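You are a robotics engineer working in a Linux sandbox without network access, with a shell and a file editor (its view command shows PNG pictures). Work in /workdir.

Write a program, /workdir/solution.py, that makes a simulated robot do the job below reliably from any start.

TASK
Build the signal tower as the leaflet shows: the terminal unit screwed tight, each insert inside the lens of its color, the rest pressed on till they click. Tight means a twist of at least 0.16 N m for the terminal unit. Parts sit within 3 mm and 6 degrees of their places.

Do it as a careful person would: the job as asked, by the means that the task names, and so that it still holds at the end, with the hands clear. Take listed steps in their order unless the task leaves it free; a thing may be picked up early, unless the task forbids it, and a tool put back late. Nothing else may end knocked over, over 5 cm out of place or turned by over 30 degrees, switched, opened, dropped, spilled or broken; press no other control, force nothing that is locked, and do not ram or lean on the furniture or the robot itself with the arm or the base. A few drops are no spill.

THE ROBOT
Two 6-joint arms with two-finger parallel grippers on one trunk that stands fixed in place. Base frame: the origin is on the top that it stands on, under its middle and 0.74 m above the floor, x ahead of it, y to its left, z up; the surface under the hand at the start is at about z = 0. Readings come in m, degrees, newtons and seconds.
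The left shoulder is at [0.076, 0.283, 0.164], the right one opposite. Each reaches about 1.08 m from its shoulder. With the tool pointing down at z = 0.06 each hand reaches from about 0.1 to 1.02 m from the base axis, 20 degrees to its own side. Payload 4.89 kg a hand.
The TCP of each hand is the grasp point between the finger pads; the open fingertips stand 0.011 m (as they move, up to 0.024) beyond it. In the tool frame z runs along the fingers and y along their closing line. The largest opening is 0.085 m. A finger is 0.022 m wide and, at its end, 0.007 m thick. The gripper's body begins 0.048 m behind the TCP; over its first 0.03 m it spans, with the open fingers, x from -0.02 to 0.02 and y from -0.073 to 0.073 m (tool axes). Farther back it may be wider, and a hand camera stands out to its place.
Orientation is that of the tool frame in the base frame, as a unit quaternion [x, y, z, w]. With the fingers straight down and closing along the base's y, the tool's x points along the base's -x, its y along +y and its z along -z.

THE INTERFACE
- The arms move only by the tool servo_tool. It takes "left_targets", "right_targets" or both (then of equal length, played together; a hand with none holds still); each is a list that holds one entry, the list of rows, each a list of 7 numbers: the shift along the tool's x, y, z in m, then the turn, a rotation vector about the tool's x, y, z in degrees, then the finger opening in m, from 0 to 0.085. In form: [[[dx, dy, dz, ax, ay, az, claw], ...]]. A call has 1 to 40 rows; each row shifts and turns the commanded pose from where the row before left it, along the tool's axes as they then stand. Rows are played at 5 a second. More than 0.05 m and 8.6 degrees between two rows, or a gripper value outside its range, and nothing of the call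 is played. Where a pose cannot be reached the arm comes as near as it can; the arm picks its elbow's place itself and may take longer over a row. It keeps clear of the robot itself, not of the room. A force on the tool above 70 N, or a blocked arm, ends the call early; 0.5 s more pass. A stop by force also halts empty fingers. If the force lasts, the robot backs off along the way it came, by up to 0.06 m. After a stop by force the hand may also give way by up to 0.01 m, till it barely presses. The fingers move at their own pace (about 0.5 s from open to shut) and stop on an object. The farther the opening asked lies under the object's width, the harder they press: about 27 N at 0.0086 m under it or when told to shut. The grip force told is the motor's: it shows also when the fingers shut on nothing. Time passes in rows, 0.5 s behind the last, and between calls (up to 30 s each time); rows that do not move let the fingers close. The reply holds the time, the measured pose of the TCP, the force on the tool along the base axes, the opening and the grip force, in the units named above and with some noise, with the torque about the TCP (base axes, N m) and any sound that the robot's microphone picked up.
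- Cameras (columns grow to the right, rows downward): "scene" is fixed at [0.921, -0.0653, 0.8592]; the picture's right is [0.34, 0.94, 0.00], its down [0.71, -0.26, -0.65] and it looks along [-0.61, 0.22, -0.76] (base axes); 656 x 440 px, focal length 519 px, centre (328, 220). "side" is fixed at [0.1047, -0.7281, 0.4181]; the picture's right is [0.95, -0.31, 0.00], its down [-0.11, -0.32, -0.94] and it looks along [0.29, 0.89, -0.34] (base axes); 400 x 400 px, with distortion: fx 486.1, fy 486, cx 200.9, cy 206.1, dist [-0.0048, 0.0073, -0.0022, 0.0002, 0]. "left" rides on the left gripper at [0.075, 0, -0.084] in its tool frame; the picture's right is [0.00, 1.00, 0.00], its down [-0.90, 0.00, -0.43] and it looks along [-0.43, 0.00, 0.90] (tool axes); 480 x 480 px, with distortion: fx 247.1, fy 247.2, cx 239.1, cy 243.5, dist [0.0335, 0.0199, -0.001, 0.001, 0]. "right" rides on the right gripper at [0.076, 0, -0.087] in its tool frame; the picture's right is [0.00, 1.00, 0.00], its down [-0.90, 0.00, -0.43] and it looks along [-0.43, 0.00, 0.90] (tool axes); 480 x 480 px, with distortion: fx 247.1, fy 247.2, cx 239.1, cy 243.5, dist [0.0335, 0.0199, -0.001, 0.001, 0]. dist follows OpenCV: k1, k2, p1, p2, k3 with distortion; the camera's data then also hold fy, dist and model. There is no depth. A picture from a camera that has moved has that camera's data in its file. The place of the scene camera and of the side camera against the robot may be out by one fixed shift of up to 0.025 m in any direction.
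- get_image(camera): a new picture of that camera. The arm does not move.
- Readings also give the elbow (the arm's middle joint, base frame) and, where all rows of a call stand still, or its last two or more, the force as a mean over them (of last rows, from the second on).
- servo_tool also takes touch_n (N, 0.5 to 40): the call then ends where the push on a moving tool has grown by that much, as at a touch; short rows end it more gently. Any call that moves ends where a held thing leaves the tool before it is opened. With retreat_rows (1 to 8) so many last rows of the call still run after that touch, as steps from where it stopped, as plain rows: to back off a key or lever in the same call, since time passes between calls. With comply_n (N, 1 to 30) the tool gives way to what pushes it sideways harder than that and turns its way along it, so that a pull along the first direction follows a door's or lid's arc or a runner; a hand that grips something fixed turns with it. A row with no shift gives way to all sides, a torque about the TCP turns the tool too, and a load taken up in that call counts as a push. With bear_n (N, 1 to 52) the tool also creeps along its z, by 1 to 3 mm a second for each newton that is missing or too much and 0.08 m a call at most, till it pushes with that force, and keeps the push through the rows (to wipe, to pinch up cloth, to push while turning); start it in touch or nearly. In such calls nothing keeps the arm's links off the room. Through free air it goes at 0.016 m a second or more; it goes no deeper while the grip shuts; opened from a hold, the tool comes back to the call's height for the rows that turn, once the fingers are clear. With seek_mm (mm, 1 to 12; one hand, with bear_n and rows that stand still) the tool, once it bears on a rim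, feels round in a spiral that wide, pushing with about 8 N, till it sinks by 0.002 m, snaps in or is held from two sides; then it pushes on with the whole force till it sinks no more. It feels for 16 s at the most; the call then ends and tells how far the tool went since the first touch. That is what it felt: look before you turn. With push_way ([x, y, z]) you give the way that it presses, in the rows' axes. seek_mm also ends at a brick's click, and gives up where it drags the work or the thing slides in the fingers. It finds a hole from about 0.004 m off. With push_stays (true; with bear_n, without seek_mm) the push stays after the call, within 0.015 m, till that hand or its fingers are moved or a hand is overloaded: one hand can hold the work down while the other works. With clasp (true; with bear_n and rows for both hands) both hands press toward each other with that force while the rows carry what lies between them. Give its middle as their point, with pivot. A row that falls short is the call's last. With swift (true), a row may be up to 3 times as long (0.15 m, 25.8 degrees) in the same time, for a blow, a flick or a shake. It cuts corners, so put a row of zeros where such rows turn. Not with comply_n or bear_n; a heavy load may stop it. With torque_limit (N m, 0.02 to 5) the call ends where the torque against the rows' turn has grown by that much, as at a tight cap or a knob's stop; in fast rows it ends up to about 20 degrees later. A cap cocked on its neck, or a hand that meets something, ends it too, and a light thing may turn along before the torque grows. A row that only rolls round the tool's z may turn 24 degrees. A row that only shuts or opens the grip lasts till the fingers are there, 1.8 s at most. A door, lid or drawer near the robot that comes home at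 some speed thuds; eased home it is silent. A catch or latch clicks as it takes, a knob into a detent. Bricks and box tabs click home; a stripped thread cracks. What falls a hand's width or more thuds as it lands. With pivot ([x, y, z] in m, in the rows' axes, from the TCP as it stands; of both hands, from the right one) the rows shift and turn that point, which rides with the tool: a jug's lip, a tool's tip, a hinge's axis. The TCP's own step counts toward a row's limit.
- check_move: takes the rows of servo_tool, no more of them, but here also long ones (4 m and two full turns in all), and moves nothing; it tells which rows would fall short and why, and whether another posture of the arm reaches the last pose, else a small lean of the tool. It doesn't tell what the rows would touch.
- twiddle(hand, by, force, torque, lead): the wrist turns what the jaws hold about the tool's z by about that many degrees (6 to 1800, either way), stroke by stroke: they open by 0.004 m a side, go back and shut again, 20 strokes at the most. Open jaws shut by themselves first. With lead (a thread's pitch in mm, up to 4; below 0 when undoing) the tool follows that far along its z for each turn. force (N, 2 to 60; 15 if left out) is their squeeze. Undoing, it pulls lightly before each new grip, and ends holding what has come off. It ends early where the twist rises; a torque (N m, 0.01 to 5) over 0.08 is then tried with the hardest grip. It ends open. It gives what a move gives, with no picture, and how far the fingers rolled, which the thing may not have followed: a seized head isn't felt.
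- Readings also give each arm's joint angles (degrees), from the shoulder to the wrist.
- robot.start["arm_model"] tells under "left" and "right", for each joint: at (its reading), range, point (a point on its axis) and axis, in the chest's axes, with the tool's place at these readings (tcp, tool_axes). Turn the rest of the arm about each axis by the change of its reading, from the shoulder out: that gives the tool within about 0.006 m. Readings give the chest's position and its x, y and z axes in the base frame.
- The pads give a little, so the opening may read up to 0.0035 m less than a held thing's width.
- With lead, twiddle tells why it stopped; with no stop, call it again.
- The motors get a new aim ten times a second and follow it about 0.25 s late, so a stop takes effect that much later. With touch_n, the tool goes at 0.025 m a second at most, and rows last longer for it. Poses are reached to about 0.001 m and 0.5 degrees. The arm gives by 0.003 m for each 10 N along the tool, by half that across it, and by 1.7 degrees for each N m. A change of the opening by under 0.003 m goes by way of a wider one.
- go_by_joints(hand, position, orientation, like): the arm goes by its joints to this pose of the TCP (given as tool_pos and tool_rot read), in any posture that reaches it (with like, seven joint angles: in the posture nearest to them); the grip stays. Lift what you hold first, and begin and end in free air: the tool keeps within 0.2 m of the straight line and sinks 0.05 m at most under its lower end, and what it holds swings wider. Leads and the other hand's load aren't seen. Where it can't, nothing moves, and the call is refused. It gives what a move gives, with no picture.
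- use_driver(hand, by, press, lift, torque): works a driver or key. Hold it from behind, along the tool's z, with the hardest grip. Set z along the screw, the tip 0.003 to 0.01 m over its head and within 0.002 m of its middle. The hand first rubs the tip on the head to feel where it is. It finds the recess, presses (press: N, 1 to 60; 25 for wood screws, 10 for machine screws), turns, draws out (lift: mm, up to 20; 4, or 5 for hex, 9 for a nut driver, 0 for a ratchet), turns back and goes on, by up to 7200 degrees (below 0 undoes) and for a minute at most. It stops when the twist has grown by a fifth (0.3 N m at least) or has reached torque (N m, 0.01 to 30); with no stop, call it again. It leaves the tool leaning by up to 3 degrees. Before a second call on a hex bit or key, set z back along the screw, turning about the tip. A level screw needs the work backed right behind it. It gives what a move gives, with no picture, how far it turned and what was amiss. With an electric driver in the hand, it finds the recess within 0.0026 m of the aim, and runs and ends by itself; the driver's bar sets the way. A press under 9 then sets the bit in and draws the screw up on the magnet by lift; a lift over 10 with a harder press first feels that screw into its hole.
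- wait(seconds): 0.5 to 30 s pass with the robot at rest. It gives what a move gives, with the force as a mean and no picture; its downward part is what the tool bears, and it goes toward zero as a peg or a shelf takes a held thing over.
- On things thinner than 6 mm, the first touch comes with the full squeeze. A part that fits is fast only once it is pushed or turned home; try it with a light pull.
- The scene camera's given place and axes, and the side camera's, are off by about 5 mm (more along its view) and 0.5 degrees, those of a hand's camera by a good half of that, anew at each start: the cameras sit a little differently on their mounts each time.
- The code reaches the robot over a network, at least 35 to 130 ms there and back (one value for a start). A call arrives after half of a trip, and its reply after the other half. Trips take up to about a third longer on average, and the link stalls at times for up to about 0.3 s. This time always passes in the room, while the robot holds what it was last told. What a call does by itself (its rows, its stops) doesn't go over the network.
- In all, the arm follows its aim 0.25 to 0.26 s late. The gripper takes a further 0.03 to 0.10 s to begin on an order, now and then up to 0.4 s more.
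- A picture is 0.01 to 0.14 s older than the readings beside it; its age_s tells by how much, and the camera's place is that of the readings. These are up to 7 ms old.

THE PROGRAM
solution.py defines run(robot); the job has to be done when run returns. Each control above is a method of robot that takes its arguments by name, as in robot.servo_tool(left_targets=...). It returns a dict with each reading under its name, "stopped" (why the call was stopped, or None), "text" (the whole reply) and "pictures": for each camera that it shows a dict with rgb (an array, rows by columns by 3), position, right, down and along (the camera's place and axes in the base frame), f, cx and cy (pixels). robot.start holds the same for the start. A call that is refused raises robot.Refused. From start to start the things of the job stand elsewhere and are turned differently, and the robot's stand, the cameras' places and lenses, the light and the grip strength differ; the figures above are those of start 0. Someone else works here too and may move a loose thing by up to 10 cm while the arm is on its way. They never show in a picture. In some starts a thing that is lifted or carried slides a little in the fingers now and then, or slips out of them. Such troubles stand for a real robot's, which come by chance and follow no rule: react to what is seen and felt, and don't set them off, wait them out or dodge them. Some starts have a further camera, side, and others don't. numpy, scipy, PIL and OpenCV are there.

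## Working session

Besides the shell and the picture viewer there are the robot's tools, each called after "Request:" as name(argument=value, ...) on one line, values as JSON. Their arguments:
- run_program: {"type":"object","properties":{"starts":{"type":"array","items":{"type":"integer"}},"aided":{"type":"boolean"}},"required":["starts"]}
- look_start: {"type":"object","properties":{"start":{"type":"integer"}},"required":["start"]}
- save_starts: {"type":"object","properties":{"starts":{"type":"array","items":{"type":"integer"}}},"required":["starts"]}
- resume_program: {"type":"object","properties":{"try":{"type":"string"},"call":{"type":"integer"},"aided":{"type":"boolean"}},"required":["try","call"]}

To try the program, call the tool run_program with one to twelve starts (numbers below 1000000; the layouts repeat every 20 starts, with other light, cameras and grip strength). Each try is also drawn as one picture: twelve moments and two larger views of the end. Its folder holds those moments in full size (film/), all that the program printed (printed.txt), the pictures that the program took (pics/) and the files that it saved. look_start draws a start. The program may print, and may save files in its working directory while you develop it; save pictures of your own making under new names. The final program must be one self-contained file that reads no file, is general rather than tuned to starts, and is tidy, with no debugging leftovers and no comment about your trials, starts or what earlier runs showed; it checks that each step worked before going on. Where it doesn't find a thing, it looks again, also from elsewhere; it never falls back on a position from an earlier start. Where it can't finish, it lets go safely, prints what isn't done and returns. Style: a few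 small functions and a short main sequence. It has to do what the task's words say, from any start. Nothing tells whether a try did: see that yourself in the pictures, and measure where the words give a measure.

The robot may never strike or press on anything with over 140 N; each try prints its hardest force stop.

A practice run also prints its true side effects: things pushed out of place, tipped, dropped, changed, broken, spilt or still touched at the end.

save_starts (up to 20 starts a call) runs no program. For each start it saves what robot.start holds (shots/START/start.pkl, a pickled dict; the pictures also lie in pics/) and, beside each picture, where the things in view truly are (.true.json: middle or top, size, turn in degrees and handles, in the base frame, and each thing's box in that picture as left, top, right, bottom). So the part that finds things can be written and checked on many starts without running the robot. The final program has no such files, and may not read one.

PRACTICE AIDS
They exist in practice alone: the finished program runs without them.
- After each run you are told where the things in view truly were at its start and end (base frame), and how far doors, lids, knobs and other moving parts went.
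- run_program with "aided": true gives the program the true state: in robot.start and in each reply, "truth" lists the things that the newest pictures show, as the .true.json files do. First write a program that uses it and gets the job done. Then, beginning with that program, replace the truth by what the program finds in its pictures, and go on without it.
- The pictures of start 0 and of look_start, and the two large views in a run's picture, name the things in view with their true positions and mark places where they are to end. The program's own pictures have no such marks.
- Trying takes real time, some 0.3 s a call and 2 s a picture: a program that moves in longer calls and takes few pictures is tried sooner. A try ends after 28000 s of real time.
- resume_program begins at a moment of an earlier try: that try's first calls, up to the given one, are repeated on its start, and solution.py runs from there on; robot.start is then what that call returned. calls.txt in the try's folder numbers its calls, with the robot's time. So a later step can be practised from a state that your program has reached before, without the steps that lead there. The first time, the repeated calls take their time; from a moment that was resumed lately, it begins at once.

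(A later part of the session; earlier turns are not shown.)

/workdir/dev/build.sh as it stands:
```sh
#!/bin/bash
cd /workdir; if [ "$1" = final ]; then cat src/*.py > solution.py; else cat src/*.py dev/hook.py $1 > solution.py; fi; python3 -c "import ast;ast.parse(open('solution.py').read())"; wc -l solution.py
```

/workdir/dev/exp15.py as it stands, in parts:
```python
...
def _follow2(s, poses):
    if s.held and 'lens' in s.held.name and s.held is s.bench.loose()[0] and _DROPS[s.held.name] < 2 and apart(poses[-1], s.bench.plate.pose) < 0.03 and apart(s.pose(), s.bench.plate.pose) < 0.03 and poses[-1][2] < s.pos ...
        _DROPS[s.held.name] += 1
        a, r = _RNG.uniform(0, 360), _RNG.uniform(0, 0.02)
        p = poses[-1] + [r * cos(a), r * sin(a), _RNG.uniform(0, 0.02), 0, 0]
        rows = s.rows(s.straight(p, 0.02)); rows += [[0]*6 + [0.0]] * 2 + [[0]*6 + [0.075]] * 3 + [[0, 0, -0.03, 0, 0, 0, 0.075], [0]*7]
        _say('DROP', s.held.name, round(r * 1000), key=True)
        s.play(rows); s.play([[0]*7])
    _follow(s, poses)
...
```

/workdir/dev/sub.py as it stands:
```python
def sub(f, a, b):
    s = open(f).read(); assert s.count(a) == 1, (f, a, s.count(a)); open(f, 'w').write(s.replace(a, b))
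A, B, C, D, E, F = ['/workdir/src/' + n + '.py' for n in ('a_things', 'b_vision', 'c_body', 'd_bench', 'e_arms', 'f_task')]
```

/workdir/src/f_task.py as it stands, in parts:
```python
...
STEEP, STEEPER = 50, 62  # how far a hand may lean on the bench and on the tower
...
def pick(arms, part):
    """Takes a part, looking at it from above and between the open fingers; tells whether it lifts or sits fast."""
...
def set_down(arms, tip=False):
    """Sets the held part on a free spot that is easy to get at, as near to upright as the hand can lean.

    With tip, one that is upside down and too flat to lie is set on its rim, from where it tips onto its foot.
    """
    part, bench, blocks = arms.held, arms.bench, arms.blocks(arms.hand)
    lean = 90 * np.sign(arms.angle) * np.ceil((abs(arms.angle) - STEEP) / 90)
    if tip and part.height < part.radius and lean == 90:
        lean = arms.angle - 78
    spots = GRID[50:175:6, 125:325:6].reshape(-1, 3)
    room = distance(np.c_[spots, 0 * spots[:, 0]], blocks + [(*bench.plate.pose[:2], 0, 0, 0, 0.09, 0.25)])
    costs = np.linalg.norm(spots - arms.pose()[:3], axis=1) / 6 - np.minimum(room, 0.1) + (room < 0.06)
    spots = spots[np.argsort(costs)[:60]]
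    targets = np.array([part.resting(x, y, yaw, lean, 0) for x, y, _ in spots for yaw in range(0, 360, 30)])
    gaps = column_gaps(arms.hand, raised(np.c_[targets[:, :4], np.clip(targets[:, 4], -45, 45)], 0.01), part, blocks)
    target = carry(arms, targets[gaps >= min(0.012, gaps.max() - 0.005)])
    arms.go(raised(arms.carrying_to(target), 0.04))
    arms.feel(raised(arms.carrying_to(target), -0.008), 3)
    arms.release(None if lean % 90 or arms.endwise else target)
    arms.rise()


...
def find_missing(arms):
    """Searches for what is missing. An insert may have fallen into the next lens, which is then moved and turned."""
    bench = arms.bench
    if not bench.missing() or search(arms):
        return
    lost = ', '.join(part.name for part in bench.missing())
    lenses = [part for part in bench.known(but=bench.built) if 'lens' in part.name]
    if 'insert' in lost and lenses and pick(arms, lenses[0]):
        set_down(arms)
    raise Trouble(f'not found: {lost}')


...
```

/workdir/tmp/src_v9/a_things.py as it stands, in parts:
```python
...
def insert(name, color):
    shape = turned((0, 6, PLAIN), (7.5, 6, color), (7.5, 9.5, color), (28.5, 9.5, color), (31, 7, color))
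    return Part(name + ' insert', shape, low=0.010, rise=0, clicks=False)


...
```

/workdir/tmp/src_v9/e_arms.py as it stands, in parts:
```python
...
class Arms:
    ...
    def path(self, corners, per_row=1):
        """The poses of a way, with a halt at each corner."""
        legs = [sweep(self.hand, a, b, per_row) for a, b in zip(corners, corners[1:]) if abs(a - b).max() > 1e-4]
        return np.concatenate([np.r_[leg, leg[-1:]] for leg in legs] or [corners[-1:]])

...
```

Request:
run_program(starts=[4,6,11,13,17,19,2,8], aided=true)

```text
start 4: the program ran to its end; ended at 2007 s after 991 calls; force stops 0; side effects: none; picture: runs/042_start4/film.png
truly, at the start (base frame, m): led insert middle [0.236, 0.052, 0.016], turned -176.0 degrees; led insert middle [0.431, 0.243, 0.016], turned 96.0 degrees; led insert middle [0.253, 0.226, 0.016], turned 95.0 degrees; terminal unit middle [0.35, 0.072, 0.022], turned -14.0 degrees; lens module middle [0.3, -0.3, 0.026], turned -170.0 degrees; lens module middle [0.187, -0.099, 0.026], turned 38.0 degrees; lens module middle [0.366, -0.185, 0.026], turned 2.0 degrees; buzzer middle [0.15, 0.144, 0.019], turned -89.0 degrees; top cap middle [0.466, -0.225, 0.01], turned 113.0 degrees; leaflet middle [0.584, 0.199, 0.133], turned -86.0 degrees; lamp stand middle [0.38, 0.24, 0.006], turned -90.0 degrees
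truly, at the end (base frame, m): led insert middle [0.386, -0.35, 0.018], turned 148.0 degrees; led insert middle [0.431, 0.243, 0.016], turned 96.0 degrees; led insert middle [0.253, 0.226, 0.016], turned 95.0 degrees; terminal unit middle [0.31, -0.05, 0.052], turned -56.0 degrees; lens module middle [0.388, -0.352, 0.027], turned -120.0 degrees; lens module middle [0.178, -0.099, 0.026], turned 34.0 degrees; lens module middle [0.366, -0.185, 0.026], turned 2.0 degrees; buzzer middle [0.15, 0.144, 0.019], turned -89.0 degrees; top cap middle [0.466, -0.225, 0.01], turned 113.0 degrees; leaflet middle [0.584, 0.199, 0.133], turned -86.0 degrees; lamp stand middle [0.38, 0.24, 0.006], turned -90.0 degrees
DROP green lens 7; MEND ([-83, -94, -56], 109) ([-83, -94, -56], 109); >>> the green insert is not home; >>> the green lens is not as it was; SETDOWN green lens left; >>> not found: green insert; SETDOWN green lens right; >>> not found: green insert; SETDOWN green lens right; >>> not found: green insert; SETDOWN green lens left; >>> not found: green insert; SETDOWN green lens left; >>> not found: green insert; SETDOWN green lens left; >>> not found: green insert; SETDOWN green lens left; >>> not found: green insert; SETDOWN green lens left; >>> not found: green insert; SETDOWN green lens left; >>> not found: green insert; SETDOWN green lens left; >>> not found: green insert; SETDOWN green lens left; >>> not found: green insert; SETDOWN green lens left; >>> not found: green insert; SETDOWN green lens left; >>> not found: green insert; >>> Stopped: the green insert could not be fitted. Not fitted: green insert, green lens, amber insert, amber lens, red insert, red lens, buzzer, top cap.
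[991 t=2007] cpu 407.0

start 6: the program ran to its end; ended at 2095 s after 981 calls; force stops 0; side effects: st lamp green on the floor; picture: runs/042_start6/film.png
truly, at the start (base frame, m): led insert middle [0.088, 0.197, 0.016], turned 100.0 degrees; led insert middle [0.195, 0.13, 0.016], turned -62.0 degrees; led insert middle [0.366, 0.07, 0.016], turned -111.0 degrees; terminal unit middle [0.269, -0.051, 0.022], turned -93.0 degrees; lens module middle [0.168, -0.016, 0.026], turned 72.0 degrees; lens module middle [0.347, -0.2, 0.026], turned 43.0 degrees; lens module middle [0.427, -0.033, 0.026], turned 166.0 degrees; buzzer middle [0.253, 0.263, 0.019], turned 109.0 degrees; top cap middle [0.167, -0.111, 0.01], turned 71.0 degrees; leaflet middle [0.571, 0.334, 0.133], turned -74.0 degrees; lamp stand middle [0.33, 0.34, 0.006], turned -90.0 degrees
truly, at the end (base frame, m): led insert middle [0.067, -0.972, -0.724], turned 61.0 degrees; led insert middle [0.195, 0.13, 0.016], turned -62.0 degrees; led insert middle [0.366, 0.07, 0.016], turned -111.0 degrees; terminal unit middle [0.26, 0.05, 0.052], turned -46.0 degrees; lens module middle [0.1, 0.224, 0.026], turned 86.0 degrees; lens module middle [0.347, -0.2, 0.026], turned 43.0 degrees; lens module middle [0.427, -0.033, 0.026], turned 166.0 degrees; buzzer middle [0.253, 0.263, 0.019], turned 109.0 degrees; top cap middle [0.167, -0.111, 0.01], turned 71.0 degrees
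DROP green lens 6; MEND ([-65, 80, -66], 0) ([-65, 80, -66], 0); >>> the green insert is not home; SETDOWN green lens right; >>> not found: green insert; SETDOWN green lens right; >>> not found: green insert; SETDOWN green lens right; >>> not found: green insert; SETDOWN green lens right; >>> not found: green insert; SETDOWN green lens right; >>> not found: green insert; SETDOWN green lens right; >>> not found: green insert; SETDOWN green lens right; >>> not found: green insert; SETDOWN green lens right; >>> not found: green insert; SETDOWN green lens right; >>> not found: green insert; SETDOWN green lens right; >>> not found: green insert; SETDOWN green lens right; >>> not found: green insert; SETDOWN green lens right; >>> not found: green insert; SETDOWN green lens right; >>> not found: green insert; SETDOWN green lens right; >>> not found: green insert; >>> Stopped: the green insert could not be fitted. Not fitted: green insert, green lens, amber insert, amber lens, red insert, red lens, buzzer, top cap.
[981 t=2095] cpu 409.2

start 11: the program ran to its end; ended at 2015 s after 1090 calls; force stops 0; side effects: none; picture: runs/042_start11/film.png
truly, at the start (base frame, m): led insert middle [0.382, -0.04, 0.016], turned -87.0 degrees; led insert middle [0.403, 0.213, 0.016], turned -25.0 degrees; led insert middle [0.366, 0.045, 0.016], turned -165.0 degrees; terminal unit middle [0.307, 0.112, 0.022], turned 178.0 degrees; lens module middle [0.334, -0.11, 0.026], turned -150.0 degrees; lens module middle [0.264, -0.436, 0.026], turned 179.0 degrees; lens module middle [0.262, -0.304, 0.026], turned -73.0 degrees; buzzer middle [0.235, 0.317, 0.019], turned -145.0 degrees; top cap middle [0.531, -0.199, 0.01], turned 114.0 degrees; leaflet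 middle [0.595, 0.191, 0.133], turned -92.0 degrees; lamp stand middle [0.33, 0.29, 0.006], turned -90.0 degrees
truly, at the end (base frame, m): led insert middle [0.367, 0.13, 0.014], turned 96.0 degrees; led insert middle [0.403, 0.213, 0.016], turned -25.0 degrees; led insert middle [0.437, 0.044, 0.01], turned -91.0 degrees; terminal unit middle [0.26, 0.0, 0.052], turned -178.0 degrees; lens module middle [0.362, 0.129, 0.027], turned 91.0 degrees; lens module middle [0.264, -0.436, 0.026], turned 179.0 degrees; lens module middle [0.262, -0.304, 0.026], turned -73.0 degrees; buzzer middle [0.235, 0.317, 0.019], turned -145.0 degrees; top cap middle [0.531, -0.199, 0.01], turned 114.0 degrees
DROP green lens 1; SETDOWN green lens right; MEND ([-2, 0, 1], 0) ([-2, 0, 1], 0); DROP green lens 6; MEND ([176, 44, -72], 90) ([176, 44, -72], 90); >>> the green insert is not home; SETDOWN green lens left; >>> not found: green insert; SETDOWN green lens right; >>> not found: green insert; SETDOWN green lens left; >>> not found: green insert; SETDOWN green lens right; >>> not found: green insert; SETDOWN green lens left; >>> not found: green insert; SETDOWN green lens right; >>> not found: green insert; SETDOWN green lens left; >>> not found: green insert; SETDOWN green lens right; >>> not found: green insert; SETDOWN green lens left; >>> not found: green insert; SETDOWN green lens right; >>> not found: green insert; SETDOWN green lens left; >>> not found: green insert; SETDOWN green lens right; >>> not found: green insert; SETDOWN green lens left; >>> not found: green insert; SETDOWN green lens right; >>> not found: green insert; >>> Stopped: the green insert could not be fitted. Not fitted: green insert, green lens, amber insert, amber lens, red insert, red lens, buzzer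, top cap.
[1090 t=2015] cpu 484.5

start 13: the program ran to its end; ended at 2528 s after 1341 calls; force stops 0; side effects: st lamp yellow on the floor; picture: runs/042_start13/film.png
truly, at the start (base frame, m): led insert middle [0.274, 0.158, 0.016], turned 100.0 degrees; led insert middle [0.313, 0.178, 0.016], turned 68.0 degrees; led insert middle [0.294, 0.31, 0.016], turned -124.0 degrees; terminal unit middle [0.142, 0.14, 0.022], turned -137.0 degrees; lens module middle [0.035, -0.155, 0.026], turned 135.0 degrees; lens module middle [0.027, -0.247, 0.026], turned 84.0 degrees; lens module middle [0.248, 0.045, 0.026], turned 152.0 degrees; buzzer middle [0.099, 0.248, 0.019], turned -49.0 degrees; top cap middle [0.241, -0.209, 0.01], turned -127.0 degrees; leaflet middle [0.484, 0.281, 0.133], turned -93.0 degrees; lamp stand middle [0.23, 0.29, 0.006], turned -90.0 degrees
truly, at the end (base frame, m): led insert middle [0.16, 0.0, 0.082], turned -112.0 degrees; led insert middle [0.479, 0.215, -0.724], turned 178.0 degrees; led insert middle [0.294, 0.31, 0.016], turned -124.0 degrees; terminal unit middle [0.16, 0.0, 0.052], turned -120.0 degrees; lens module middle [0.16, 0.0, 0.092], turned 135.0 degrees; lens module middle [0.338, -0.065, 0.027], turned -90.0 degrees; lens module middle [0.248, 0.045, 0.026], turned 152.0 degrees; buzzer middle [0.099, 0.248, 0.019], turned -49.0 degrees; top cap middle [0.241, -0.209, 0.01], turned -127.0 degrees
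DROP green lens 8; MEND ([45, -81, -72], 90) ([45, -81, -72], 90); >>> not found: green lens; MEND ([45, -81, -72], 90) ([45, -81, -72], 90); >>> the green insert is not home; >>> the green lens is not between the fingers; MEND ([0, 0, 1], 0) ([0, 0, 1], 0); SETDOWN green lens right; DROP green lens 18; MEND ([3, -4, 2], 23) ([0, 0, 1], 0); SETDOWN green lens right; DROP amber lens 14; SETDOWN amber lens left; MEND ([0, 0, 1], 0) ([0, 0, 1], 0); DROP amber lens 19; MEND ([0, 0, -44], 0) ([0, 0, -44], 0); >>> the amber insert is not home; >>> the amber lens is not as it was; >>> the amber lens is not as it was; SETDOWN amber lens right; >>> not found: amber insert; SETDOWN amber lens right; >>> not found: amber insert; SETDOWN amber lens right; >>> not found: amber insert; SETDOWN amber lens right; >>> not found: amber insert; SETDOWN amber lens right; >>> not found: amber insert; SETDOWN amber lens right; >>> not found: amber insert; SETDOWN amber lens right; >>> not found: amber insert; SETDOWN amber lens right; >>> not found: amber insert; SETDOWN amber lens right; >>> not found: amber insert; SETDOWN amber lens right; >>> not found: amber insert; SETDOWN amber lens right; >>> not found: amber insert; SETDOWN amber lens right; >>> not found: amber insert; >>> Stopped: the amber insert could not be fitted. Not fitted: amber insert, amber lens, red insert, red lens, buzzer, top cap.
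[1341 t=2528] cpu 578.0

start 17: the program ran to its end; ended at 1963 s after 1004 calls; force stops 0; side effects: none; picture: runs/042_start17/film.png
truly, at the start (base frame, m): led insert middle [0.317, 0.262, 0.016], turned 77.0 degrees; led insert middle [0.228, 0.255, 0.016], turned -42.0 degrees; led insert middle [0.476, 0.147, 0.016], turned -68.0 degrees; terminal unit middle [0.473, 0.292, 0.022], turned -175.0 degrees; lens module middle [0.267, -0.166, 0.026], turned -28.0 degrees; lens module middle [0.441, -0.081, 0.026], turned 68.0 degrees; lens module middle [0.156, -0.008, 0.026], turned -93.0 degrees; buzzer middle [0.408, 0.041, 0.019], turned 58.0 degrees; top cap middle [0.509, -0.213, 0.01], turned -81.0 degrees; leaflet middle [0.652, 0.291, 0.133], turned -94.0 degrees; lamp stand middle [0.38, 0.34, 0.006], turned -90.0 degrees
truly, at the end (base frame, m): led insert middle [0.12, -0.14, 0.019], turned -176.0 degrees; led insert middle [0.228, 0.255, 0.016], turned -42.0 degrees; led insert middle [0.476, 0.147, 0.016], turned -68.0 degrees; terminal unit middle [0.31, 0.05, 0.052], turned -173.0 degrees; lens module middle [0.122, -0.137, 0.027], turned -90.0 degrees; lens module middle [0.449, -0.09, 0.026], turned 69.0 degrees; lens module middle [0.156, -0.008, 0.026], turned -93.0 degrees; buzzer middle [0.408, 0.041, 0.019], turned 58.0 degrees; top cap middle [0.509, -0.213, 0.01], turned -81.0 degrees
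DROP green lens 7; MEND ([166, 97, -66], 0) ([166, 97, -66], 0); >>> the green insert is not home; DROP green lens 6; MEND ([79, -90, -58], 90) ([79, -90, -58], 90); >>> the green insert is not home; SETDOWN green lens right; >>> not found: green insert; SETDOWN green lens right; >>> not found: green insert; SETDOWN green lens right; >>> not found: green insert; SETDOWN green lens right; >>> not found: green insert; SETDOWN green lens right; >>> not found: green insert; SETDOWN green lens right; >>> not found: green insert; SETDOWN green lens right; >>> not found: green insert; SETDOWN green lens right; >>> not found: green insert; SETDOWN green lens right; >>> not found: green insert; SETDOWN green lens right; >>> not found: green insert; SETDOWN green lens right; >>> not found: green insert; SETDOWN green lens right; >>> not found: green insert; SETDOWN green lens right; >>> not found: green insert; >>> Stopped: the green insert could not be fitted. Not fitted: green insert, green lens, amber insert, amber lens, red insert, red lens, buzzer, top cap.
[1004 t=1963] cpu 415.9

start 19: the program ran to its end; ended at 1975 s after 1106 calls; force stops 0; side effects: st lamp yellow on the floor; picture: runs/042_start19/film.png
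truly, at the start (base frame, m): led insert middle [0.409, 0.064, 0.016], turned 73.0 degrees; led insert middle [0.256, 0.302, 0.016], turned 131.0 degrees; led insert middle [0.467, 0.252, 0.016], turned 23.0 degrees; terminal unit middle [0.385, -0.055, 0.022], turned 161.0 degrees; lens module middle [0.294, -0.091, 0.026], turned -40.0 degrees; lens module middle [0.332, 0.169, 0.026], turned 156.0 degrees; lens module middle [0.15, -0.31, 0.026], turned 119.0 degrees; buzzer middle [0.174, 0.219, 0.019], turned 20.0 degrees; top cap middle [0.37, -0.223, 0.01], turned 87.0 degrees; leaflet middle [0.67, 0.189, 0.133], turned -94.0 degrees; lamp stand middle [0.38, 0.34, 0.006], turned -90.0 degrees
truly, at the end (base frame, m): led insert middle [0.311, 0.05, 0.082], turned 7.0 degrees; led insert middle [-0.215, 0.438, -0.73], turned 158.0 degrees; led insert middle [0.467, 0.252, 0.016], turned 23.0 degrees; terminal unit middle [0.31, 0.05, 0.052], turned 179.0 degrees; lens module middle [0.31, 0.05, 0.092], turned -102.0 degrees; lens module middle [0.462, 0.116, 0.027], turned -29.0 degrees; lens module middle [0.222, -0.136, 0.026], turned 134.0 degrees; buzzer middle [0.174, 0.219, 0.019], turned 20.0 degrees; top cap middle [0.37, -0.223, 0.01], turned 87.0 degrees
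DROP green lens 15; SETDOWN green lens right; MEND ([0, 0, 1], 0) ([0, 0, 1], 0); DROP green lens 9; MEND ([-231, -106, -72], 90) ([-231, -106, -72], 90); >>> the green insert is not home; SETDOWN green lens right; DROP amber lens 15; SETDOWN amber lens right; MEND ([-1, 0, 1], 0) ([-1, 1, 1], 1); DROP amber lens 8; MEND ([1, 0, -44], 0) ([1, 0, -44], 0); >>> the amber insert is not home; SETDOWN red lens left; >>> not found: amber insert, amber lens; SETDOWN amber lens left; >>> the amber insert is not as it was; >>> the amber lens is not between the fingers; >>> the amber insert is not as it was; >>> the amber lens is not as it was; SETDOWN amber lens left; >>> not found: amber insert; SETDOWN amber lens right; >>> not found: amber insert; SETDOWN amber lens left; >>> not found: amber insert; SETDOWN amber lens right; >>> not found: amber insert; SETDOWN amber lens left; >>> not found: amber insert; SETDOWN amber lens right; >>> not found: amber insert; SETDOWN amber lens left; >>> not found: amber insert; SETDOWN amber lens right; >>> not found: amber insert; >>> Stopped: the amber insert could not be fitted. Not fitted: amber insert, amber lens, red insert, red lens, buzzer, top cap.
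[1106 t=1975] cpu 416.6

start 2: the program ran to its end; ended at 1687 s after 939 calls; force stops 0; side effects: st lens yellow was dropped, not set down; st lens red was dropped, not set down; picture: runs/042_start2/film.png
truly, at the start (base frame, m): led insert middle [0.412, 0.259, 0.016], turned 92.0 degrees; led insert middle [0.229, 0.345, 0.016], turned -141.0 degrees; led insert middle [0.248, 0.048, 0.016], turned -134.0 degrees; terminal unit middle [0.389, -0.01, 0.022], turned 57.0 degrees; lens module middle [0.399, -0.314, 0.026], turned -89.0 degrees; lens module middle [0.158, -0.124, 0.026], turned -55.0 degrees; lens module middle [0.163, -0.229, 0.026], turned 68.0 degrees; buzzer middle [0.067, 0.225, 0.019], turned 80.0 degrees; top cap middle [0.316, -0.269, 0.01], turned -89.0 degrees; leaflet middle [0.582, 0.124, 0.133], turned -96.0 degrees
truly, at the end (base frame, m): led insert middle [0.26, -0.049, 0.082], turned -82.0 degrees; led insert middle [0.26, -0.05, 0.126], turned 114.0 degrees; led insert middle [0.26, -0.049, 0.17], turned -135.0 degrees; terminal unit middle [0.26, -0.05, 0.052], turned 65.0 degrees; lens module middle [0.26, -0.05, 0.092], turned -49.0 degrees; lens module middle [0.26, -0.05, 0.136], turned -109.0 degrees; lens module middle [0.26, -0.05, 0.18], turned 109.0 degrees; buzzer middle [0.26, -0.05, 0.217], turned 51.0 degrees; top cap middle [0.26, -0.05, 0.238], turned -44.0 degrees
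>>> the terminal unit is not as it was; DROP green lens 19; MEND ([-9, -63, -72], 90) ([-9, -63, -72], 90); >>> the green insert is not home; SETDOWN green insert left; DROP green lens 2; SETDOWN green lens left; MEND ([0, 1, 1], 0) ([0, 1, 1], 0); DROP amber lens 17; MEND ([0, 1, -44], 0) ([0, 1, -44], 0); >>> the amber insert is not home; SETDOWN amber insert right; DROP amber lens 4; MEND ([0, 1, -44], 0) ([0, 1, -44], 0); >>> the amber insert is not home; >>> the amber lens is not as it was; SETDOWN amber lens right; >>> not found: amber insert; SETDOWN amber lens right; >>> not found: amber insert; DROP red lens 19; MEND ([0, 0, 1], 0) ([0, 0, 1], 0); SETDOWN red lens left; >>> the red lens is not as it was; MEND ([0, 0, 1], 0) ([0, 0, 1], 0); DROP red lens 0; SETDOWN red lens left; MEND ([0, 0, 1], 0) ([0, 0, 1], 0); >>> The signal tower is built.
[939 t=1687] cpu 227.6

start 8: the program ran to its end; ended at 1610 s after 977 calls; force stops 0; side effects: none; picture: runs/042_start8/film.png
truly, at the start (base frame, m): led insert middle [0.025, 0.269, 0.016], turned -28.0 degrees; led insert middle [0.172, 0.145, 0.016], turned 29.0 degrees; led insert middle [0.328, 0.082, 0.016], turned -131.0 degrees; terminal unit middle [0.104, -0.101, 0.022], turned -38.0 degrees; lens module middle [0.125, -0.247, 0.026], turned 65.0 degrees; lens module middle [0.449, -0.236, 0.026], turned -11.0 degrees; lens module middle [0.272, -0.138, 0.026], turned 36.0 degrees; buzzer middle [0.316, 0.459, 0.019], turned 132.0 degrees; top cap middle [0.346, -0.43, 0.01], turned 150.0 degrees; leaflet middle [0.552, 0.304, 0.133], turned -80.0 degrees; lamp stand middle [0.33, 0.29, 0.006], turned -90.0 degrees
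truly, at the end (base frame, m): led insert middle [0.26, 0.0, 0.082], turned 56.0 degrees; led insert middle [0.26, 0.0, 0.126], turned -60.0 degrees; led insert middle [0.039, 0.322, 0.01], turned -166.0 degrees; terminal unit middle [0.26, 0.0, 0.052], turned 70.0 degrees; lens module middle [0.26, 0.0, 0.092], turned -5.0 degrees; lens module middle [0.26, 0.0, 0.136], turned -24.0 degrees; lens module middle [0.404, -0.135, 0.026], turned 47.0 degrees; buzzer middle [0.316, 0.459, 0.019], turned 132.0 degrees; top cap middle [0.346, -0.43, 0.01], turned 150.0 degrees
SETDOWN terminal unit right; >>> the terminal unit is not as it was; DROP green lens 20; MEND ([-3, -4, 2], 24) ([0, 0, 1], 0); SETDOWN green lens right; >>> the green lens is not as it was; MEND ([0, 0, 1], 0) ([0, 0, 1], 0); DROP green lens 1; MEND ([68, 82, -66], 0) ([68, 82, -66], 0); >>> the green insert is not home; DROP amber lens 11; SETDOWN amber lens right; MEND ([0, 0, 1], 0) ([0, 0, 1], 0); DROP amber lens 7; MEND ([0, 0, -44], 0) ([0, 0, -44], 0); >>> the amber insert is not home; >>> the amber insert is not as it was; DROP red lens 18; MEND ([0, 0, -43], 0) ([0, 0, -43], 0); >>> the red insert is not home; >>> the fingers do not get down beside the red insert; >>> the left arm was stopped: stopped in row 1 (left hand): the arm was blocked (arm near the robot's body); the commanded pose is now the measured one; tryi; >>> the left arm fell short; >>> the fingers do not get down beside the red insert; >>> the fingers do not get down beside the red insert; >>> the fingers do not get down beside the red insert; >>> no hand gets at the red insert; >>> the red insert is not between the fingers; >>> the fingers do not get down beside the red insert; >>> no hand gets at the red insert; >>> the fingers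 do not get down beside the red insert; >>> no hand gets at the red insert; >>> no hand gets at the red insert; >>> no hand gets at the red insert; >>> Stopped: the red insert could not be fitted. Not fitted: red insert, red lens, buzzer, top cap.
[977 t=1610] cpu 315.5
```

```bash
cd /workdir; ls runs/042_start2; grep -rl "dropped" runs/*/*.txt runs/*/*.json 2>/dev/null | head; grep -n -E "DROP|MEND|>>>|heard.*(thud|pop)|SETDOWN|PUT ON|TRACK" runs/042_start2/detail.txt | cut -c1-200
```

```text
calls.txt
detail.txt
film
film.png
log.pkl
pics
printed.txt
solution.py
15:[ 71 t=107] === PUT ON terminal unit  right
21:[ 74 t=142] >>> the terminal unit is not as it was; trying again
22:[ 75 t=145] === PUT ON terminal unit  right
35:[106 t=269] === PUT ON green insert  right
46:[131 t=310] === PUT ON green lens  right
52:[144 t=331] DROP green lens 19
53:[145 t=334] servo_tool {} [271.3, -35.3, 181.9] F [0.0, 0.0, 0.6] w 0.0002 ['heard: thud, thud']
54:[145 t=334] heard thud, thud
55:[145 t=334]     TRACK slide green lens [-0.2  0.1 10.1 -0.1] -> [143.1  18.  155.6  -0.1] tcp [271. -35. 182.] 
56:[145 t=334] >>> the green lens slipped out of the fingers; trying again
67:[172 t=375] MEND ([-9, -63, -72], 90) ([-9, -63, -72], 90)
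68:[172 t=375] >>> the green insert is not home; trying again
71:[182 t=390] === PUT ON green insert  right
79:[196 t=429] SETDOWN green insert left
80:[198 t=432]     TRACK slide green insert [-2.5 -0.3 20.6 59.5] -> [-2.4  0.3 21.1 90.7] tcp [ 388. -160.  106.] 
91:[224 t=469]     TRACK slide green insert [-5.1  0.5 25.2 59.9] -> [ -5.2   0.3  25.3 -57.9] tcp [278. -50. 172.] 
97:[236 t=492] === PUT ON green lens  left
103:[249 t=511] DROP green lens 2
104:[250 t=514]     TRACK slide green lens [ 0.8 -0.2 10.6 -0.1] -> [-0.1 -1.1 89.6  2.7] tcp [260. -48. 185.] 
105:[250 t=514] >>> the green lens slipped out of the fingers; trying again
113:[271 t=545] SETDOWN green lens left
121:[288 t=569] MEND ([0, 1, 1], 0) ([0, 1, 1], 0)
122:[288 t=569] === PUT ON green lens  left
133:[313 t=606] === PUT ON amber insert  left
144:[338 t=650] === PUT ON amber lens  left
150:[351 t=671] DROP amber lens 17
151:[352 t=674] servo_tool {} [275.7, -53.4, 228.8] F [0.1, 0.1, 0.2] w 0.0001 ['heard: thud, thud']
152:[352 t=674] heard thud, thud
153:[352 t=674]     TRACK slide amber lens [ 0.3 -0.1 10.1 -0.5] -> [ 15.3  -8.5 136.6  -0.8] tcp [276. -53. 229.] 
154:[352 t=674] >>> the amber lens slipped out of the fingers; trying again
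163:[372 t=704] MEND ([0, 1, -44], 0) ([0, 1, -44], 0)
164:[372 t=704] >>> the amber insert is not home; trying again
167:[382 t=717] === PUT ON amber insert  left
174:[397 t=753] SETDOWN amber insert right
183:[416 t=782]     TRACK slide amber insert [ 3.   0.3 26.7 52.6] -> [  2.9   0.8  26.5 -51.6] tcp [265. -67. 219.] 
190:[429 t=806] === PUT ON amber lens  right
198:[442 t=827]     TRACK slide amber lens [ 3.3  0.2 15.9 52.8] -> [  3.4   0.1  17.1 -51.6] tcp [249. -53. 226.] 
199:[442 t=827] DROP amber lens 4
200:[443 t=830]     TRACK slide amber lens [  3.4   0.1  17.1 -51.6] -> [ 87.8   3.7 110.4 -53.1] tcp [227. -63. 228.] 
201:[443 t=830] >>> the amber lens slipped out of the fingers; trying again
210:[463 t=860] MEND ([0, 1, -44], 0) ([0, 1, -44], 0)
211:[463 t=860] >>> the amber insert is not home; trying again
223:[511 t=950] >>> the amber lens is not as it was; trying again
236:[564 t=1040] SETDOWN amber lens right
237:[566 t=1044]     TRACK slide amber lens [ -0.   -0.2  18.  134.2] -> [ 0.3 -0.1 18.4 45.1] tcp [ 402. -202.  112.] 
239:[570 t=1053] >>> not found: amber insert; trying again
253:[629 t=1170] SETDOWN amber lens right
254:[631 t=1174]     TRACK slide amber lens [ 1.  -0.4 15.2 30. ] -> [  1.3  -0.   15.2 -30.1] tcp [ 431. -204.  113.] 
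256:[635 t=1182] >>> not found: amber insert; trying again
259:[645 t=1194] === PUT ON amber insert  right
267:[661 t=1236]     TRACK slide amber insert [-3.2 -0.2 24.8 60.3] -> [ -3.7  -0.1  25.1 -59.3] tcp [278. -44. 218.] 
273:[673 t=1258] === PUT ON amber lens  left
284:[698 t=1297] === PUT ON red insert  left
295:[723 t=1337] === PUT ON red lens  left
301:[736 t=1355] DROP red lens 19
302:[737 t=1358] servo_tool {} [262.5, -32.1, 282.6] F [-0.3, 0.2, 0.1] w 0.0002 ['heard: thud']
303:[737 t=1358] heard thud
304:[737 t=1358]     TRACK slide red lens [ 1.1  0.2 10.7 -0.4] -> [-13.7 -11.7 146.6  -0.4] tcp [262. -32. 283.] 
305:[737 t=1358] >>> the red lens slipped out of the fingers; trying again
314:[758 t=1387] MEND ([0, 0, 1], 0) ([0, 0, 1], 0)
315:[758 t=1387] === PUT ON red lens  left
321:[769 t=1402] SETDOWN red lens left
322:[771 t=1410]     TRACK slide red lens [  0.1   0.1  17.7 134.5] -> [-0.1 -0.4 17.5 45.5] tcp [ 411. -172.  112.] 
331:[778 t=1422] >>> the red lens is not as it was; trying again
343:[805 t=1457] MEND ([0, 0, 1], 0) ([0, 0, 1], 0)
344:[805 t=1457] === PUT ON red lens  left
352:[818 t=1481]     TRACK slide red lens [ 2.7  0.1 16.1 45. ] -> [  3.1  -0.2  16.6 -44.8] tcp [260. -58. 272.] 
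353:[818 t=1481] DROP red lens 0
354:[819 t=1485]     TRACK slide red lens [  3.1  -0.2  16.6 -44.8] -> [ 35.1   1.9  79.4 -42.9] tcp [261. -81. 266.] 
355:[819 t=1485] >>> the red lens slipped out of the fingers; trying again
363:[840 t=1516] SETDOWN red lens left
371:[857 t=1541] MEND ([0, 0, 1], 0) ([0, 0, 1], 0)
372:[857 t=1541] === PUT ON red lens  left
383:[882 t=1579] === PUT ON buzzer  left
394:[911 t=1644] === PUT ON top cap  right
404:[936 t=1684] >>> The signal tower is built.
```

```bash
cd /workdir; cat > tmp/ed.py <<'EOF'
import sys; sys.path.insert(0, 'dev')
from sub import *
sub(F, '''    With tip, one that is upside down and too flat to lie is set on its rim, from where it tips onto its foot.
''', '''    With tip, one that is nearly upright, or too flat to lie, is set on its rim, from where it tips onto its foot.
''')
sub(F, '''    if tip and part.height < part.radius and lean == 90:
''', '''    if tip and abs(arms.angle) <= STEEPER:
        lean = arms.angle - np.clip(arms.angle, -STEEP, STEEP)
    elif tip and part.height < part.radius and lean == 90:
''')
sub(F, '''pick(arms, lenses[0]):
        set_down(arms)
''', '''pick(arms, lenses[0]):
        set_down(arms, tip=True)
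''')
EOF
python3 tmp/ed.py; sed -e 's/_DROPS\[s.held.name\] < 2/sum(_DROPS.values()) < 1/' -e 's/_RNG.uniform(0, 0.02)$/_RNG.uniform(0.004, 0.014)/' dev/exp15.py > dev/exp16.py
cat >> dev/exp16.py <<'EOF'
_next = next_step
_N = collections.Counter()
def next_step(arms):
    _N[len(arms.bench.built)] += 1
    if len(arms.bench.built) >= 3: arms.bench.built[:] = arms.bench.parts; return
    if _N[len(arms.bench.built)] > 7: raise SystemError('gave up')
    _next(arms)
EOF
diff dev/exp15.py dev/exp16.py; dev/build.sh dev/exp16.py; awk 'length>120' src/*.py
```

```text
4c4
<     if s.held and 'lens' in s.held.name and s.held is s.bench.loose()[0] and _DROPS[s.held.name] < 2 and apart(poses[-1], s.bench.plate.pose) < 0.03 and apart(s.pose(), s.bench.plate.pose) < 0.03 and poses[-1][2] < s.pose()[2] - 0.01:
---
>     if s.held and 'lens' in s.held.name and s.held is s.bench.loose()[0] and sum(_DROPS.values()) < 1 and apart(poses[-1], s.bench.plate.pose) < 0.03 and apart(s.pose(), s.bench.plate.pose) < 0.03 and poses[-1][2] < s.pose()[2] - 0.01:
6c6
<         a, r = _RNG.uniform(0, 360), _RNG.uniform(0, 0.02)
---
>         a, r = _RNG.uniform(0, 360), _RNG.uniform(0.004, 0.014)
26a27,33
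> _next = next_step
> _N = collections.Counter()
> def next_step(arms):
>     _N[len(arms.bench.built)] += 1
>     if len(arms.bench.built) >= 3: arms.bench.built[:] = arms.bench.parts; return
>     if _N[len(arms.bench.built)] > 7: raise SystemError('gave up')
>     _next(arms)
1328 solution.py
```

Request:
run_program(starts=[4,11,17,19,13,6], aided=true)

```text
start 4: the program ran to its end; ended at 637 s after 325 calls; force stops 0; side effects: none; picture: runs/043_start4/film.png
truly, at the start (base frame, m): led insert middle [0.236, 0.052, 0.016], turned -176.0 degrees; led insert middle [0.431, 0.243, 0.016], turned 96.0 degrees; led insert middle [0.253, 0.226, 0.016], turned 95.0 degrees; terminal unit middle [0.35, 0.072, 0.022], turned -14.0 degrees; lens module middle [0.3, -0.3, 0.026], turned -170.0 degrees; lens module middle [0.187, -0.099, 0.026], turned 38.0 degrees; lens module middle [0.366, -0.185, 0.026], turned 2.0 degrees; buzzer middle [0.15, 0.144, 0.019], turned -89.0 degrees; top cap middle [0.466, -0.225, 0.01], turned 113.0 degrees; leaflet middle [0.584, 0.199, 0.133], turned -86.0 degrees; lamp stand middle [0.38, 0.24, 0.006], turned -90.0 degrees
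truly, at the end (base frame, m): led insert middle [0.31, -0.05, 0.082], turned 146.0 degrees; led insert middle [0.431, 0.243, 0.016], turned 96.0 degrees; led insert middle [0.253, 0.226, 0.016], turned 95.0 degrees; terminal unit middle [0.31, -0.05, 0.052], turned -56.0 degrees; lens module middle [0.31, -0.05, 0.092], turned -94.0 degrees; lens module middle [0.187, -0.099, 0.026], turned 38.0 degrees; lens module middle [0.366, -0.185, 0.026], turned 2.0 degrees; buzzer middle [0.15, 0.144, 0.019], turned -89.0 degrees; top cap middle [0.466, -0.225, 0.01], turned 113.0 degrees; leaflet middle [0.584, 0.199, 0.133], turned -86.0 degrees; lamp stand middle [0.38, 0.241, 0.006], turned -90.0 degrees
DROP green lens 5; MEND ([75, 200, -64], 102) ([75, 200, -64], 102); >>> the green insert is not home; SETDOWN green lens left; >>> not found: green insert; SETDOWN green insert left; >>> The signal tower is built.
[325 t=637] cpu 108.1

start 11: the program ran to its end; ended at 635 s after 322 calls; force stops 0; side effects: none; picture: runs/043_start11/film.png
truly, at the start (base frame, m): led insert middle [0.382, -0.04, 0.016], turned -87.0 degrees; led insert middle [0.403, 0.213, 0.016], turned -25.0 degrees; led insert middle [0.366, 0.045, 0.016], turned -165.0 degrees; terminal unit middle [0.307, 0.112, 0.022], turned 178.0 degrees; lens module middle [0.334, -0.11, 0.026], turned -150.0 degrees; lens module middle [0.264, -0.436, 0.026], turned 179.0 degrees; lens module middle [0.262, -0.304, 0.026], turned -73.0 degrees; buzzer middle [0.235, 0.317, 0.019], turned -145.0 degrees; top cap middle [0.531, -0.199, 0.01], turned 114.0 degrees; leaflet middle [0.595, 0.191, 0.133], turned -92.0 degrees; lamp stand middle [0.33, 0.29, 0.006], turned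 -90.0 degrees
truly, at the end (base frame, m): led insert middle [0.26, 0.0, 0.082], turned -69.0 degrees; led insert middle [0.403, 0.213, 0.016], turned -25.0 degrees; led insert middle [0.366, 0.045, 0.016], turned -165.0 degrees; terminal unit middle [0.26, 0.0, 0.052], turned -163.0 degrees; lens module middle [0.26, -0.001, 0.092], turned -113.0 degrees; lens module middle [0.264, -0.436, 0.026], turned 179.0 degrees; lens module middle [0.262, -0.304, 0.026], turned -73.0 degrees; buzzer middle [0.235, 0.317, 0.019], turned -145.0 degrees; top cap middle [0.531, -0.199, 0.01], turned 114.0 degrees; lamp stand middle [0.33, 0.29, 0.006], turned -90.0 degrees; leaflet middle [0.595, 0.191, 0.133], turned -92.0 degrees
>>> the terminal unit is not between the fingers; >>> the terminal unit is not as it was; DROP green lens 9; MEND ([106, 45, -66], 0) ([106, 45, -66], 0); >>> the green insert is not home; SETDOWN green lens left; >>> not found: green insert; SETDOWN green insert left; >>> The signal tower is built.
[322 t=634] cpu 117.8

start 17: the program ran to its end; ended at 480 s after 254 calls; force stops 0; side effects: none; picture: runs/043_start17/film.png
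truly, at the start (base frame, m): led insert middle [0.317, 0.262, 0.016], turned 77.0 degrees; led insert middle [0.228, 0.255, 0.016], turned -42.0 degrees; led insert middle [0.476, 0.147, 0.016], turned -68.0 degrees; terminal unit middle [0.473, 0.292, 0.022], turned -175.0 degrees; lens module middle [0.267, -0.166, 0.026], turned -28.0 degrees; lens module middle [0.441, -0.081, 0.026], turned 68.0 degrees; lens module middle [0.156, -0.008, 0.026], turned -93.0 degrees; buzzer middle [0.408, 0.041, 0.019], turned 58.0 degrees; top cap middle [0.509, -0.213, 0.01], turned -81.0 degrees; leaflet middle [0.652, 0.291, 0.133], turned -94.0 degrees; lamp stand middle [0.38, 0.34, 0.006], turned -90.0 degrees
truly, at the end (base frame, m): led insert middle [0.31, 0.049, 0.082], turned -111.0 degrees; led insert middle [0.228, 0.255, 0.016], turned -42.0 degrees; led insert middle [0.476, 0.147, 0.016], turned -68.0 degrees; terminal unit middle [0.31, 0.05, 0.052], turned -172.0 degrees; lens module middle [0.31, 0.05, 0.092], turned -116.0 degrees; lens module middle [0.441, -0.081, 0.026], turned 68.0 degrees; lens module middle [0.156, -0.008, 0.026], turned -93.0 degrees; buzzer middle [0.408, 0.041, 0.019], turned 58.0 degrees; top cap middle [0.509, -0.213, 0.01], turned -81.0 degrees
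DROP green lens 6; MEND ([166, 97, -66], 0) ([166, 97, -66], 0); >>> the green insert is not home; SETDOWN green insert right; >>> The signal tower is built.
[254 t=480] cpu 77.5

start 19: the program ran to its end; ended at 408 s after 206 calls; force stops 0; side effects: none; picture: runs/043_start19/film.png
truly, at the start (base frame, m): led insert middle [0.409, 0.064, 0.016], turned 73.0 degrees; led insert middle [0.256, 0.302, 0.016], turned 131.0 degrees; led insert middle [0.467, 0.252, 0.016], turned 23.0 degrees; terminal unit middle [0.385, -0.055, 0.022], turned 161.0 degrees; lens module middle [0.294, -0.091, 0.026], turned -40.0 degrees; lens module middle [0.332, 0.169, 0.026], turned 156.0 degrees; lens module middle [0.15, -0.31, 0.026], turned 119.0 degrees; buzzer middle [0.174, 0.219, 0.019], turned 20.0 degrees; top cap middle [0.37, -0.223, 0.01], turned 87.0 degrees; leaflet middle [0.67, 0.189, 0.133], turned -94.0 degrees; lamp stand middle [0.38, 0.34, 0.006], turned -90.0 degrees
truly, at the end (base frame, m): led insert middle [0.31, 0.05, 0.082], turned 73.0 degrees; led insert middle [0.256, 0.302, 0.016], turned 131.0 degrees; led insert middle [0.467, 0.252, 0.016], turned 23.0 degrees; terminal unit middle [0.31, 0.05, 0.052], turned -180.0 degrees; lens module middle [0.31, 0.05, 0.092], turned -26.0 degrees; lens module middle [0.332, 0.169, 0.026], turned 156.0 degrees; lens module middle [0.15, -0.31, 0.026], turned 119.0 degrees; buzzer middle [0.174, 0.219, 0.019], turned 20.0 degrees; top cap middle [0.37, -0.223, 0.01], turned 87.0 degrees
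DROP green lens 4; SETDOWN green lens right; MEND ([0, 1, 1], 0) ([0, 1, 1], 0); >>> The signal tower is built.
[206 t=408] cpu 66.6

start 13: the program ran to its end; ended at 721 s after 346 calls; force stops 0; side effects: none; picture: runs/043_start13/film.png
truly, at the start (base frame, m): led insert middle [0.274, 0.158, 0.016], turned 100.0 degrees; led insert middle [0.313, 0.178, 0.016], turned 68.0 degrees; led insert middle [0.294, 0.31, 0.016], turned -124.0 degrees; terminal unit middle [0.142, 0.14, 0.022], turned -137.0 degrees; lens module middle [0.035, -0.155, 0.026], turned 135.0 degrees; lens module middle [0.027, -0.247, 0.026], turned 84.0 degrees; lens module middle [0.248, 0.045, 0.026], turned 152.0 degrees; buzzer middle [0.099, 0.248, 0.019], turned -49.0 degrees; top cap middle [0.241, -0.209, 0.01], turned -127.0 degrees; leaflet middle [0.484, 0.281, 0.133], turned -93.0 degrees; lamp stand middle [0.23, 0.29, 0.006], turned -90.0 degrees
truly, at the end (base frame, m): led insert middle [0.16, 0.0, 0.082], turned -11.0 degrees; led insert middle [0.313, 0.178, 0.016], turned 68.0 degrees; led insert middle [0.294, 0.31, 0.016], turned -124.0 degrees; terminal unit middle [0.16, 0.0, 0.052], turned -121.0 degrees; lens module middle [0.16, 0.0, 0.092], turned -93.0 degrees; lens module middle [0.027, -0.247, 0.026], turned 84.0 degrees; lens module middle [0.248, 0.045, 0.026], turned 152.0 degrees; buzzer middle [0.099, 0.248, 0.019], turned -49.0 degrees; top cap middle [0.241, -0.209, 0.01], turned -127.0 degrees
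DROP green lens 12; MEND ([-123, 75, -54], 128) ([-123, 75, -54], 128); >>> the green insert is not home; SETDOWN green lens right; >>> no way is clear for the green lens; SETDOWN green lens right; SETDOWN green lens right; >>> not found: green insert; >>> The signal tower is built.
[346 t=720] cpu 224.3

start 6: the program ran to its end; ended at 745 s after 361 calls; force stops 0; side effects: none; picture: runs/043_start6/film.png
truly, at the start (base frame, m): led insert middle [0.088, 0.197, 0.016], turned 100.0 degrees; led insert middle [0.195, 0.13, 0.016], turned -62.0 degrees; led insert middle [0.366, 0.07, 0.016], turned -111.0 degrees; terminal unit middle [0.269, -0.051, 0.022], turned -93.0 degrees; lens module middle [0.168, -0.016, 0.026], turned 72.0 degrees; lens module middle [0.347, -0.2, 0.026], turned 43.0 degrees; lens module middle [0.427, -0.033, 0.026], turned 166.0 degrees; buzzer middle [0.253, 0.263, 0.019], turned 109.0 degrees; top cap middle [0.167, -0.111, 0.01], turned 71.0 degrees; leaflet middle [0.571, 0.334, 0.133], turned -74.0 degrees; lamp stand middle [0.33, 0.34, 0.006], turned -90.0 degrees
truly, at the end (base frame, m): led insert middle [0.26, 0.05, 0.082], turned -113.0 degrees; led insert middle [0.195, 0.13, 0.016], turned -62.0 degrees; led insert middle [0.366, 0.07, 0.016], turned -111.0 degrees; terminal unit middle [0.26, 0.05, 0.052], turned -46.0 degrees; lens module middle [0.26, 0.05, 0.092], turned -13.0 degrees; lens module middle [0.347, -0.2, 0.026], turned 43.0 degrees; lens module middle [0.427, -0.033, 0.026], turned 166.0 degrees; buzzer middle [0.253, 0.263, 0.019], turned 109.0 degrees; top cap middle [0.162, -0.12, 0.01], turned 75.0 degrees
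DROP green lens 10; MEND ([-65, 80, -66], 0) ([-65, 80, -66], 0); >>> the green insert is not home; SETDOWN green lens left; >>> not found: green insert; >>> the green insert is not as it was; >>> the green insert is not as it was; SETDOWN green lens left; >>> not found: green insert; >>> The signal tower is built.
[361 t=745] cpu 151.7
```

```bash
cd /workdir; dev/build.sh final; cp solution.py tmp/final_v2.py; rm -rf tmp/src_v10; cp -r src tmp/src_v10; python3 -m pyflakes solution.py 2>/dev/null; grep -n -i -E "truth|debug|trial|start [0-9]|open\(" solution.py
```

```text
1197 solution.py
```

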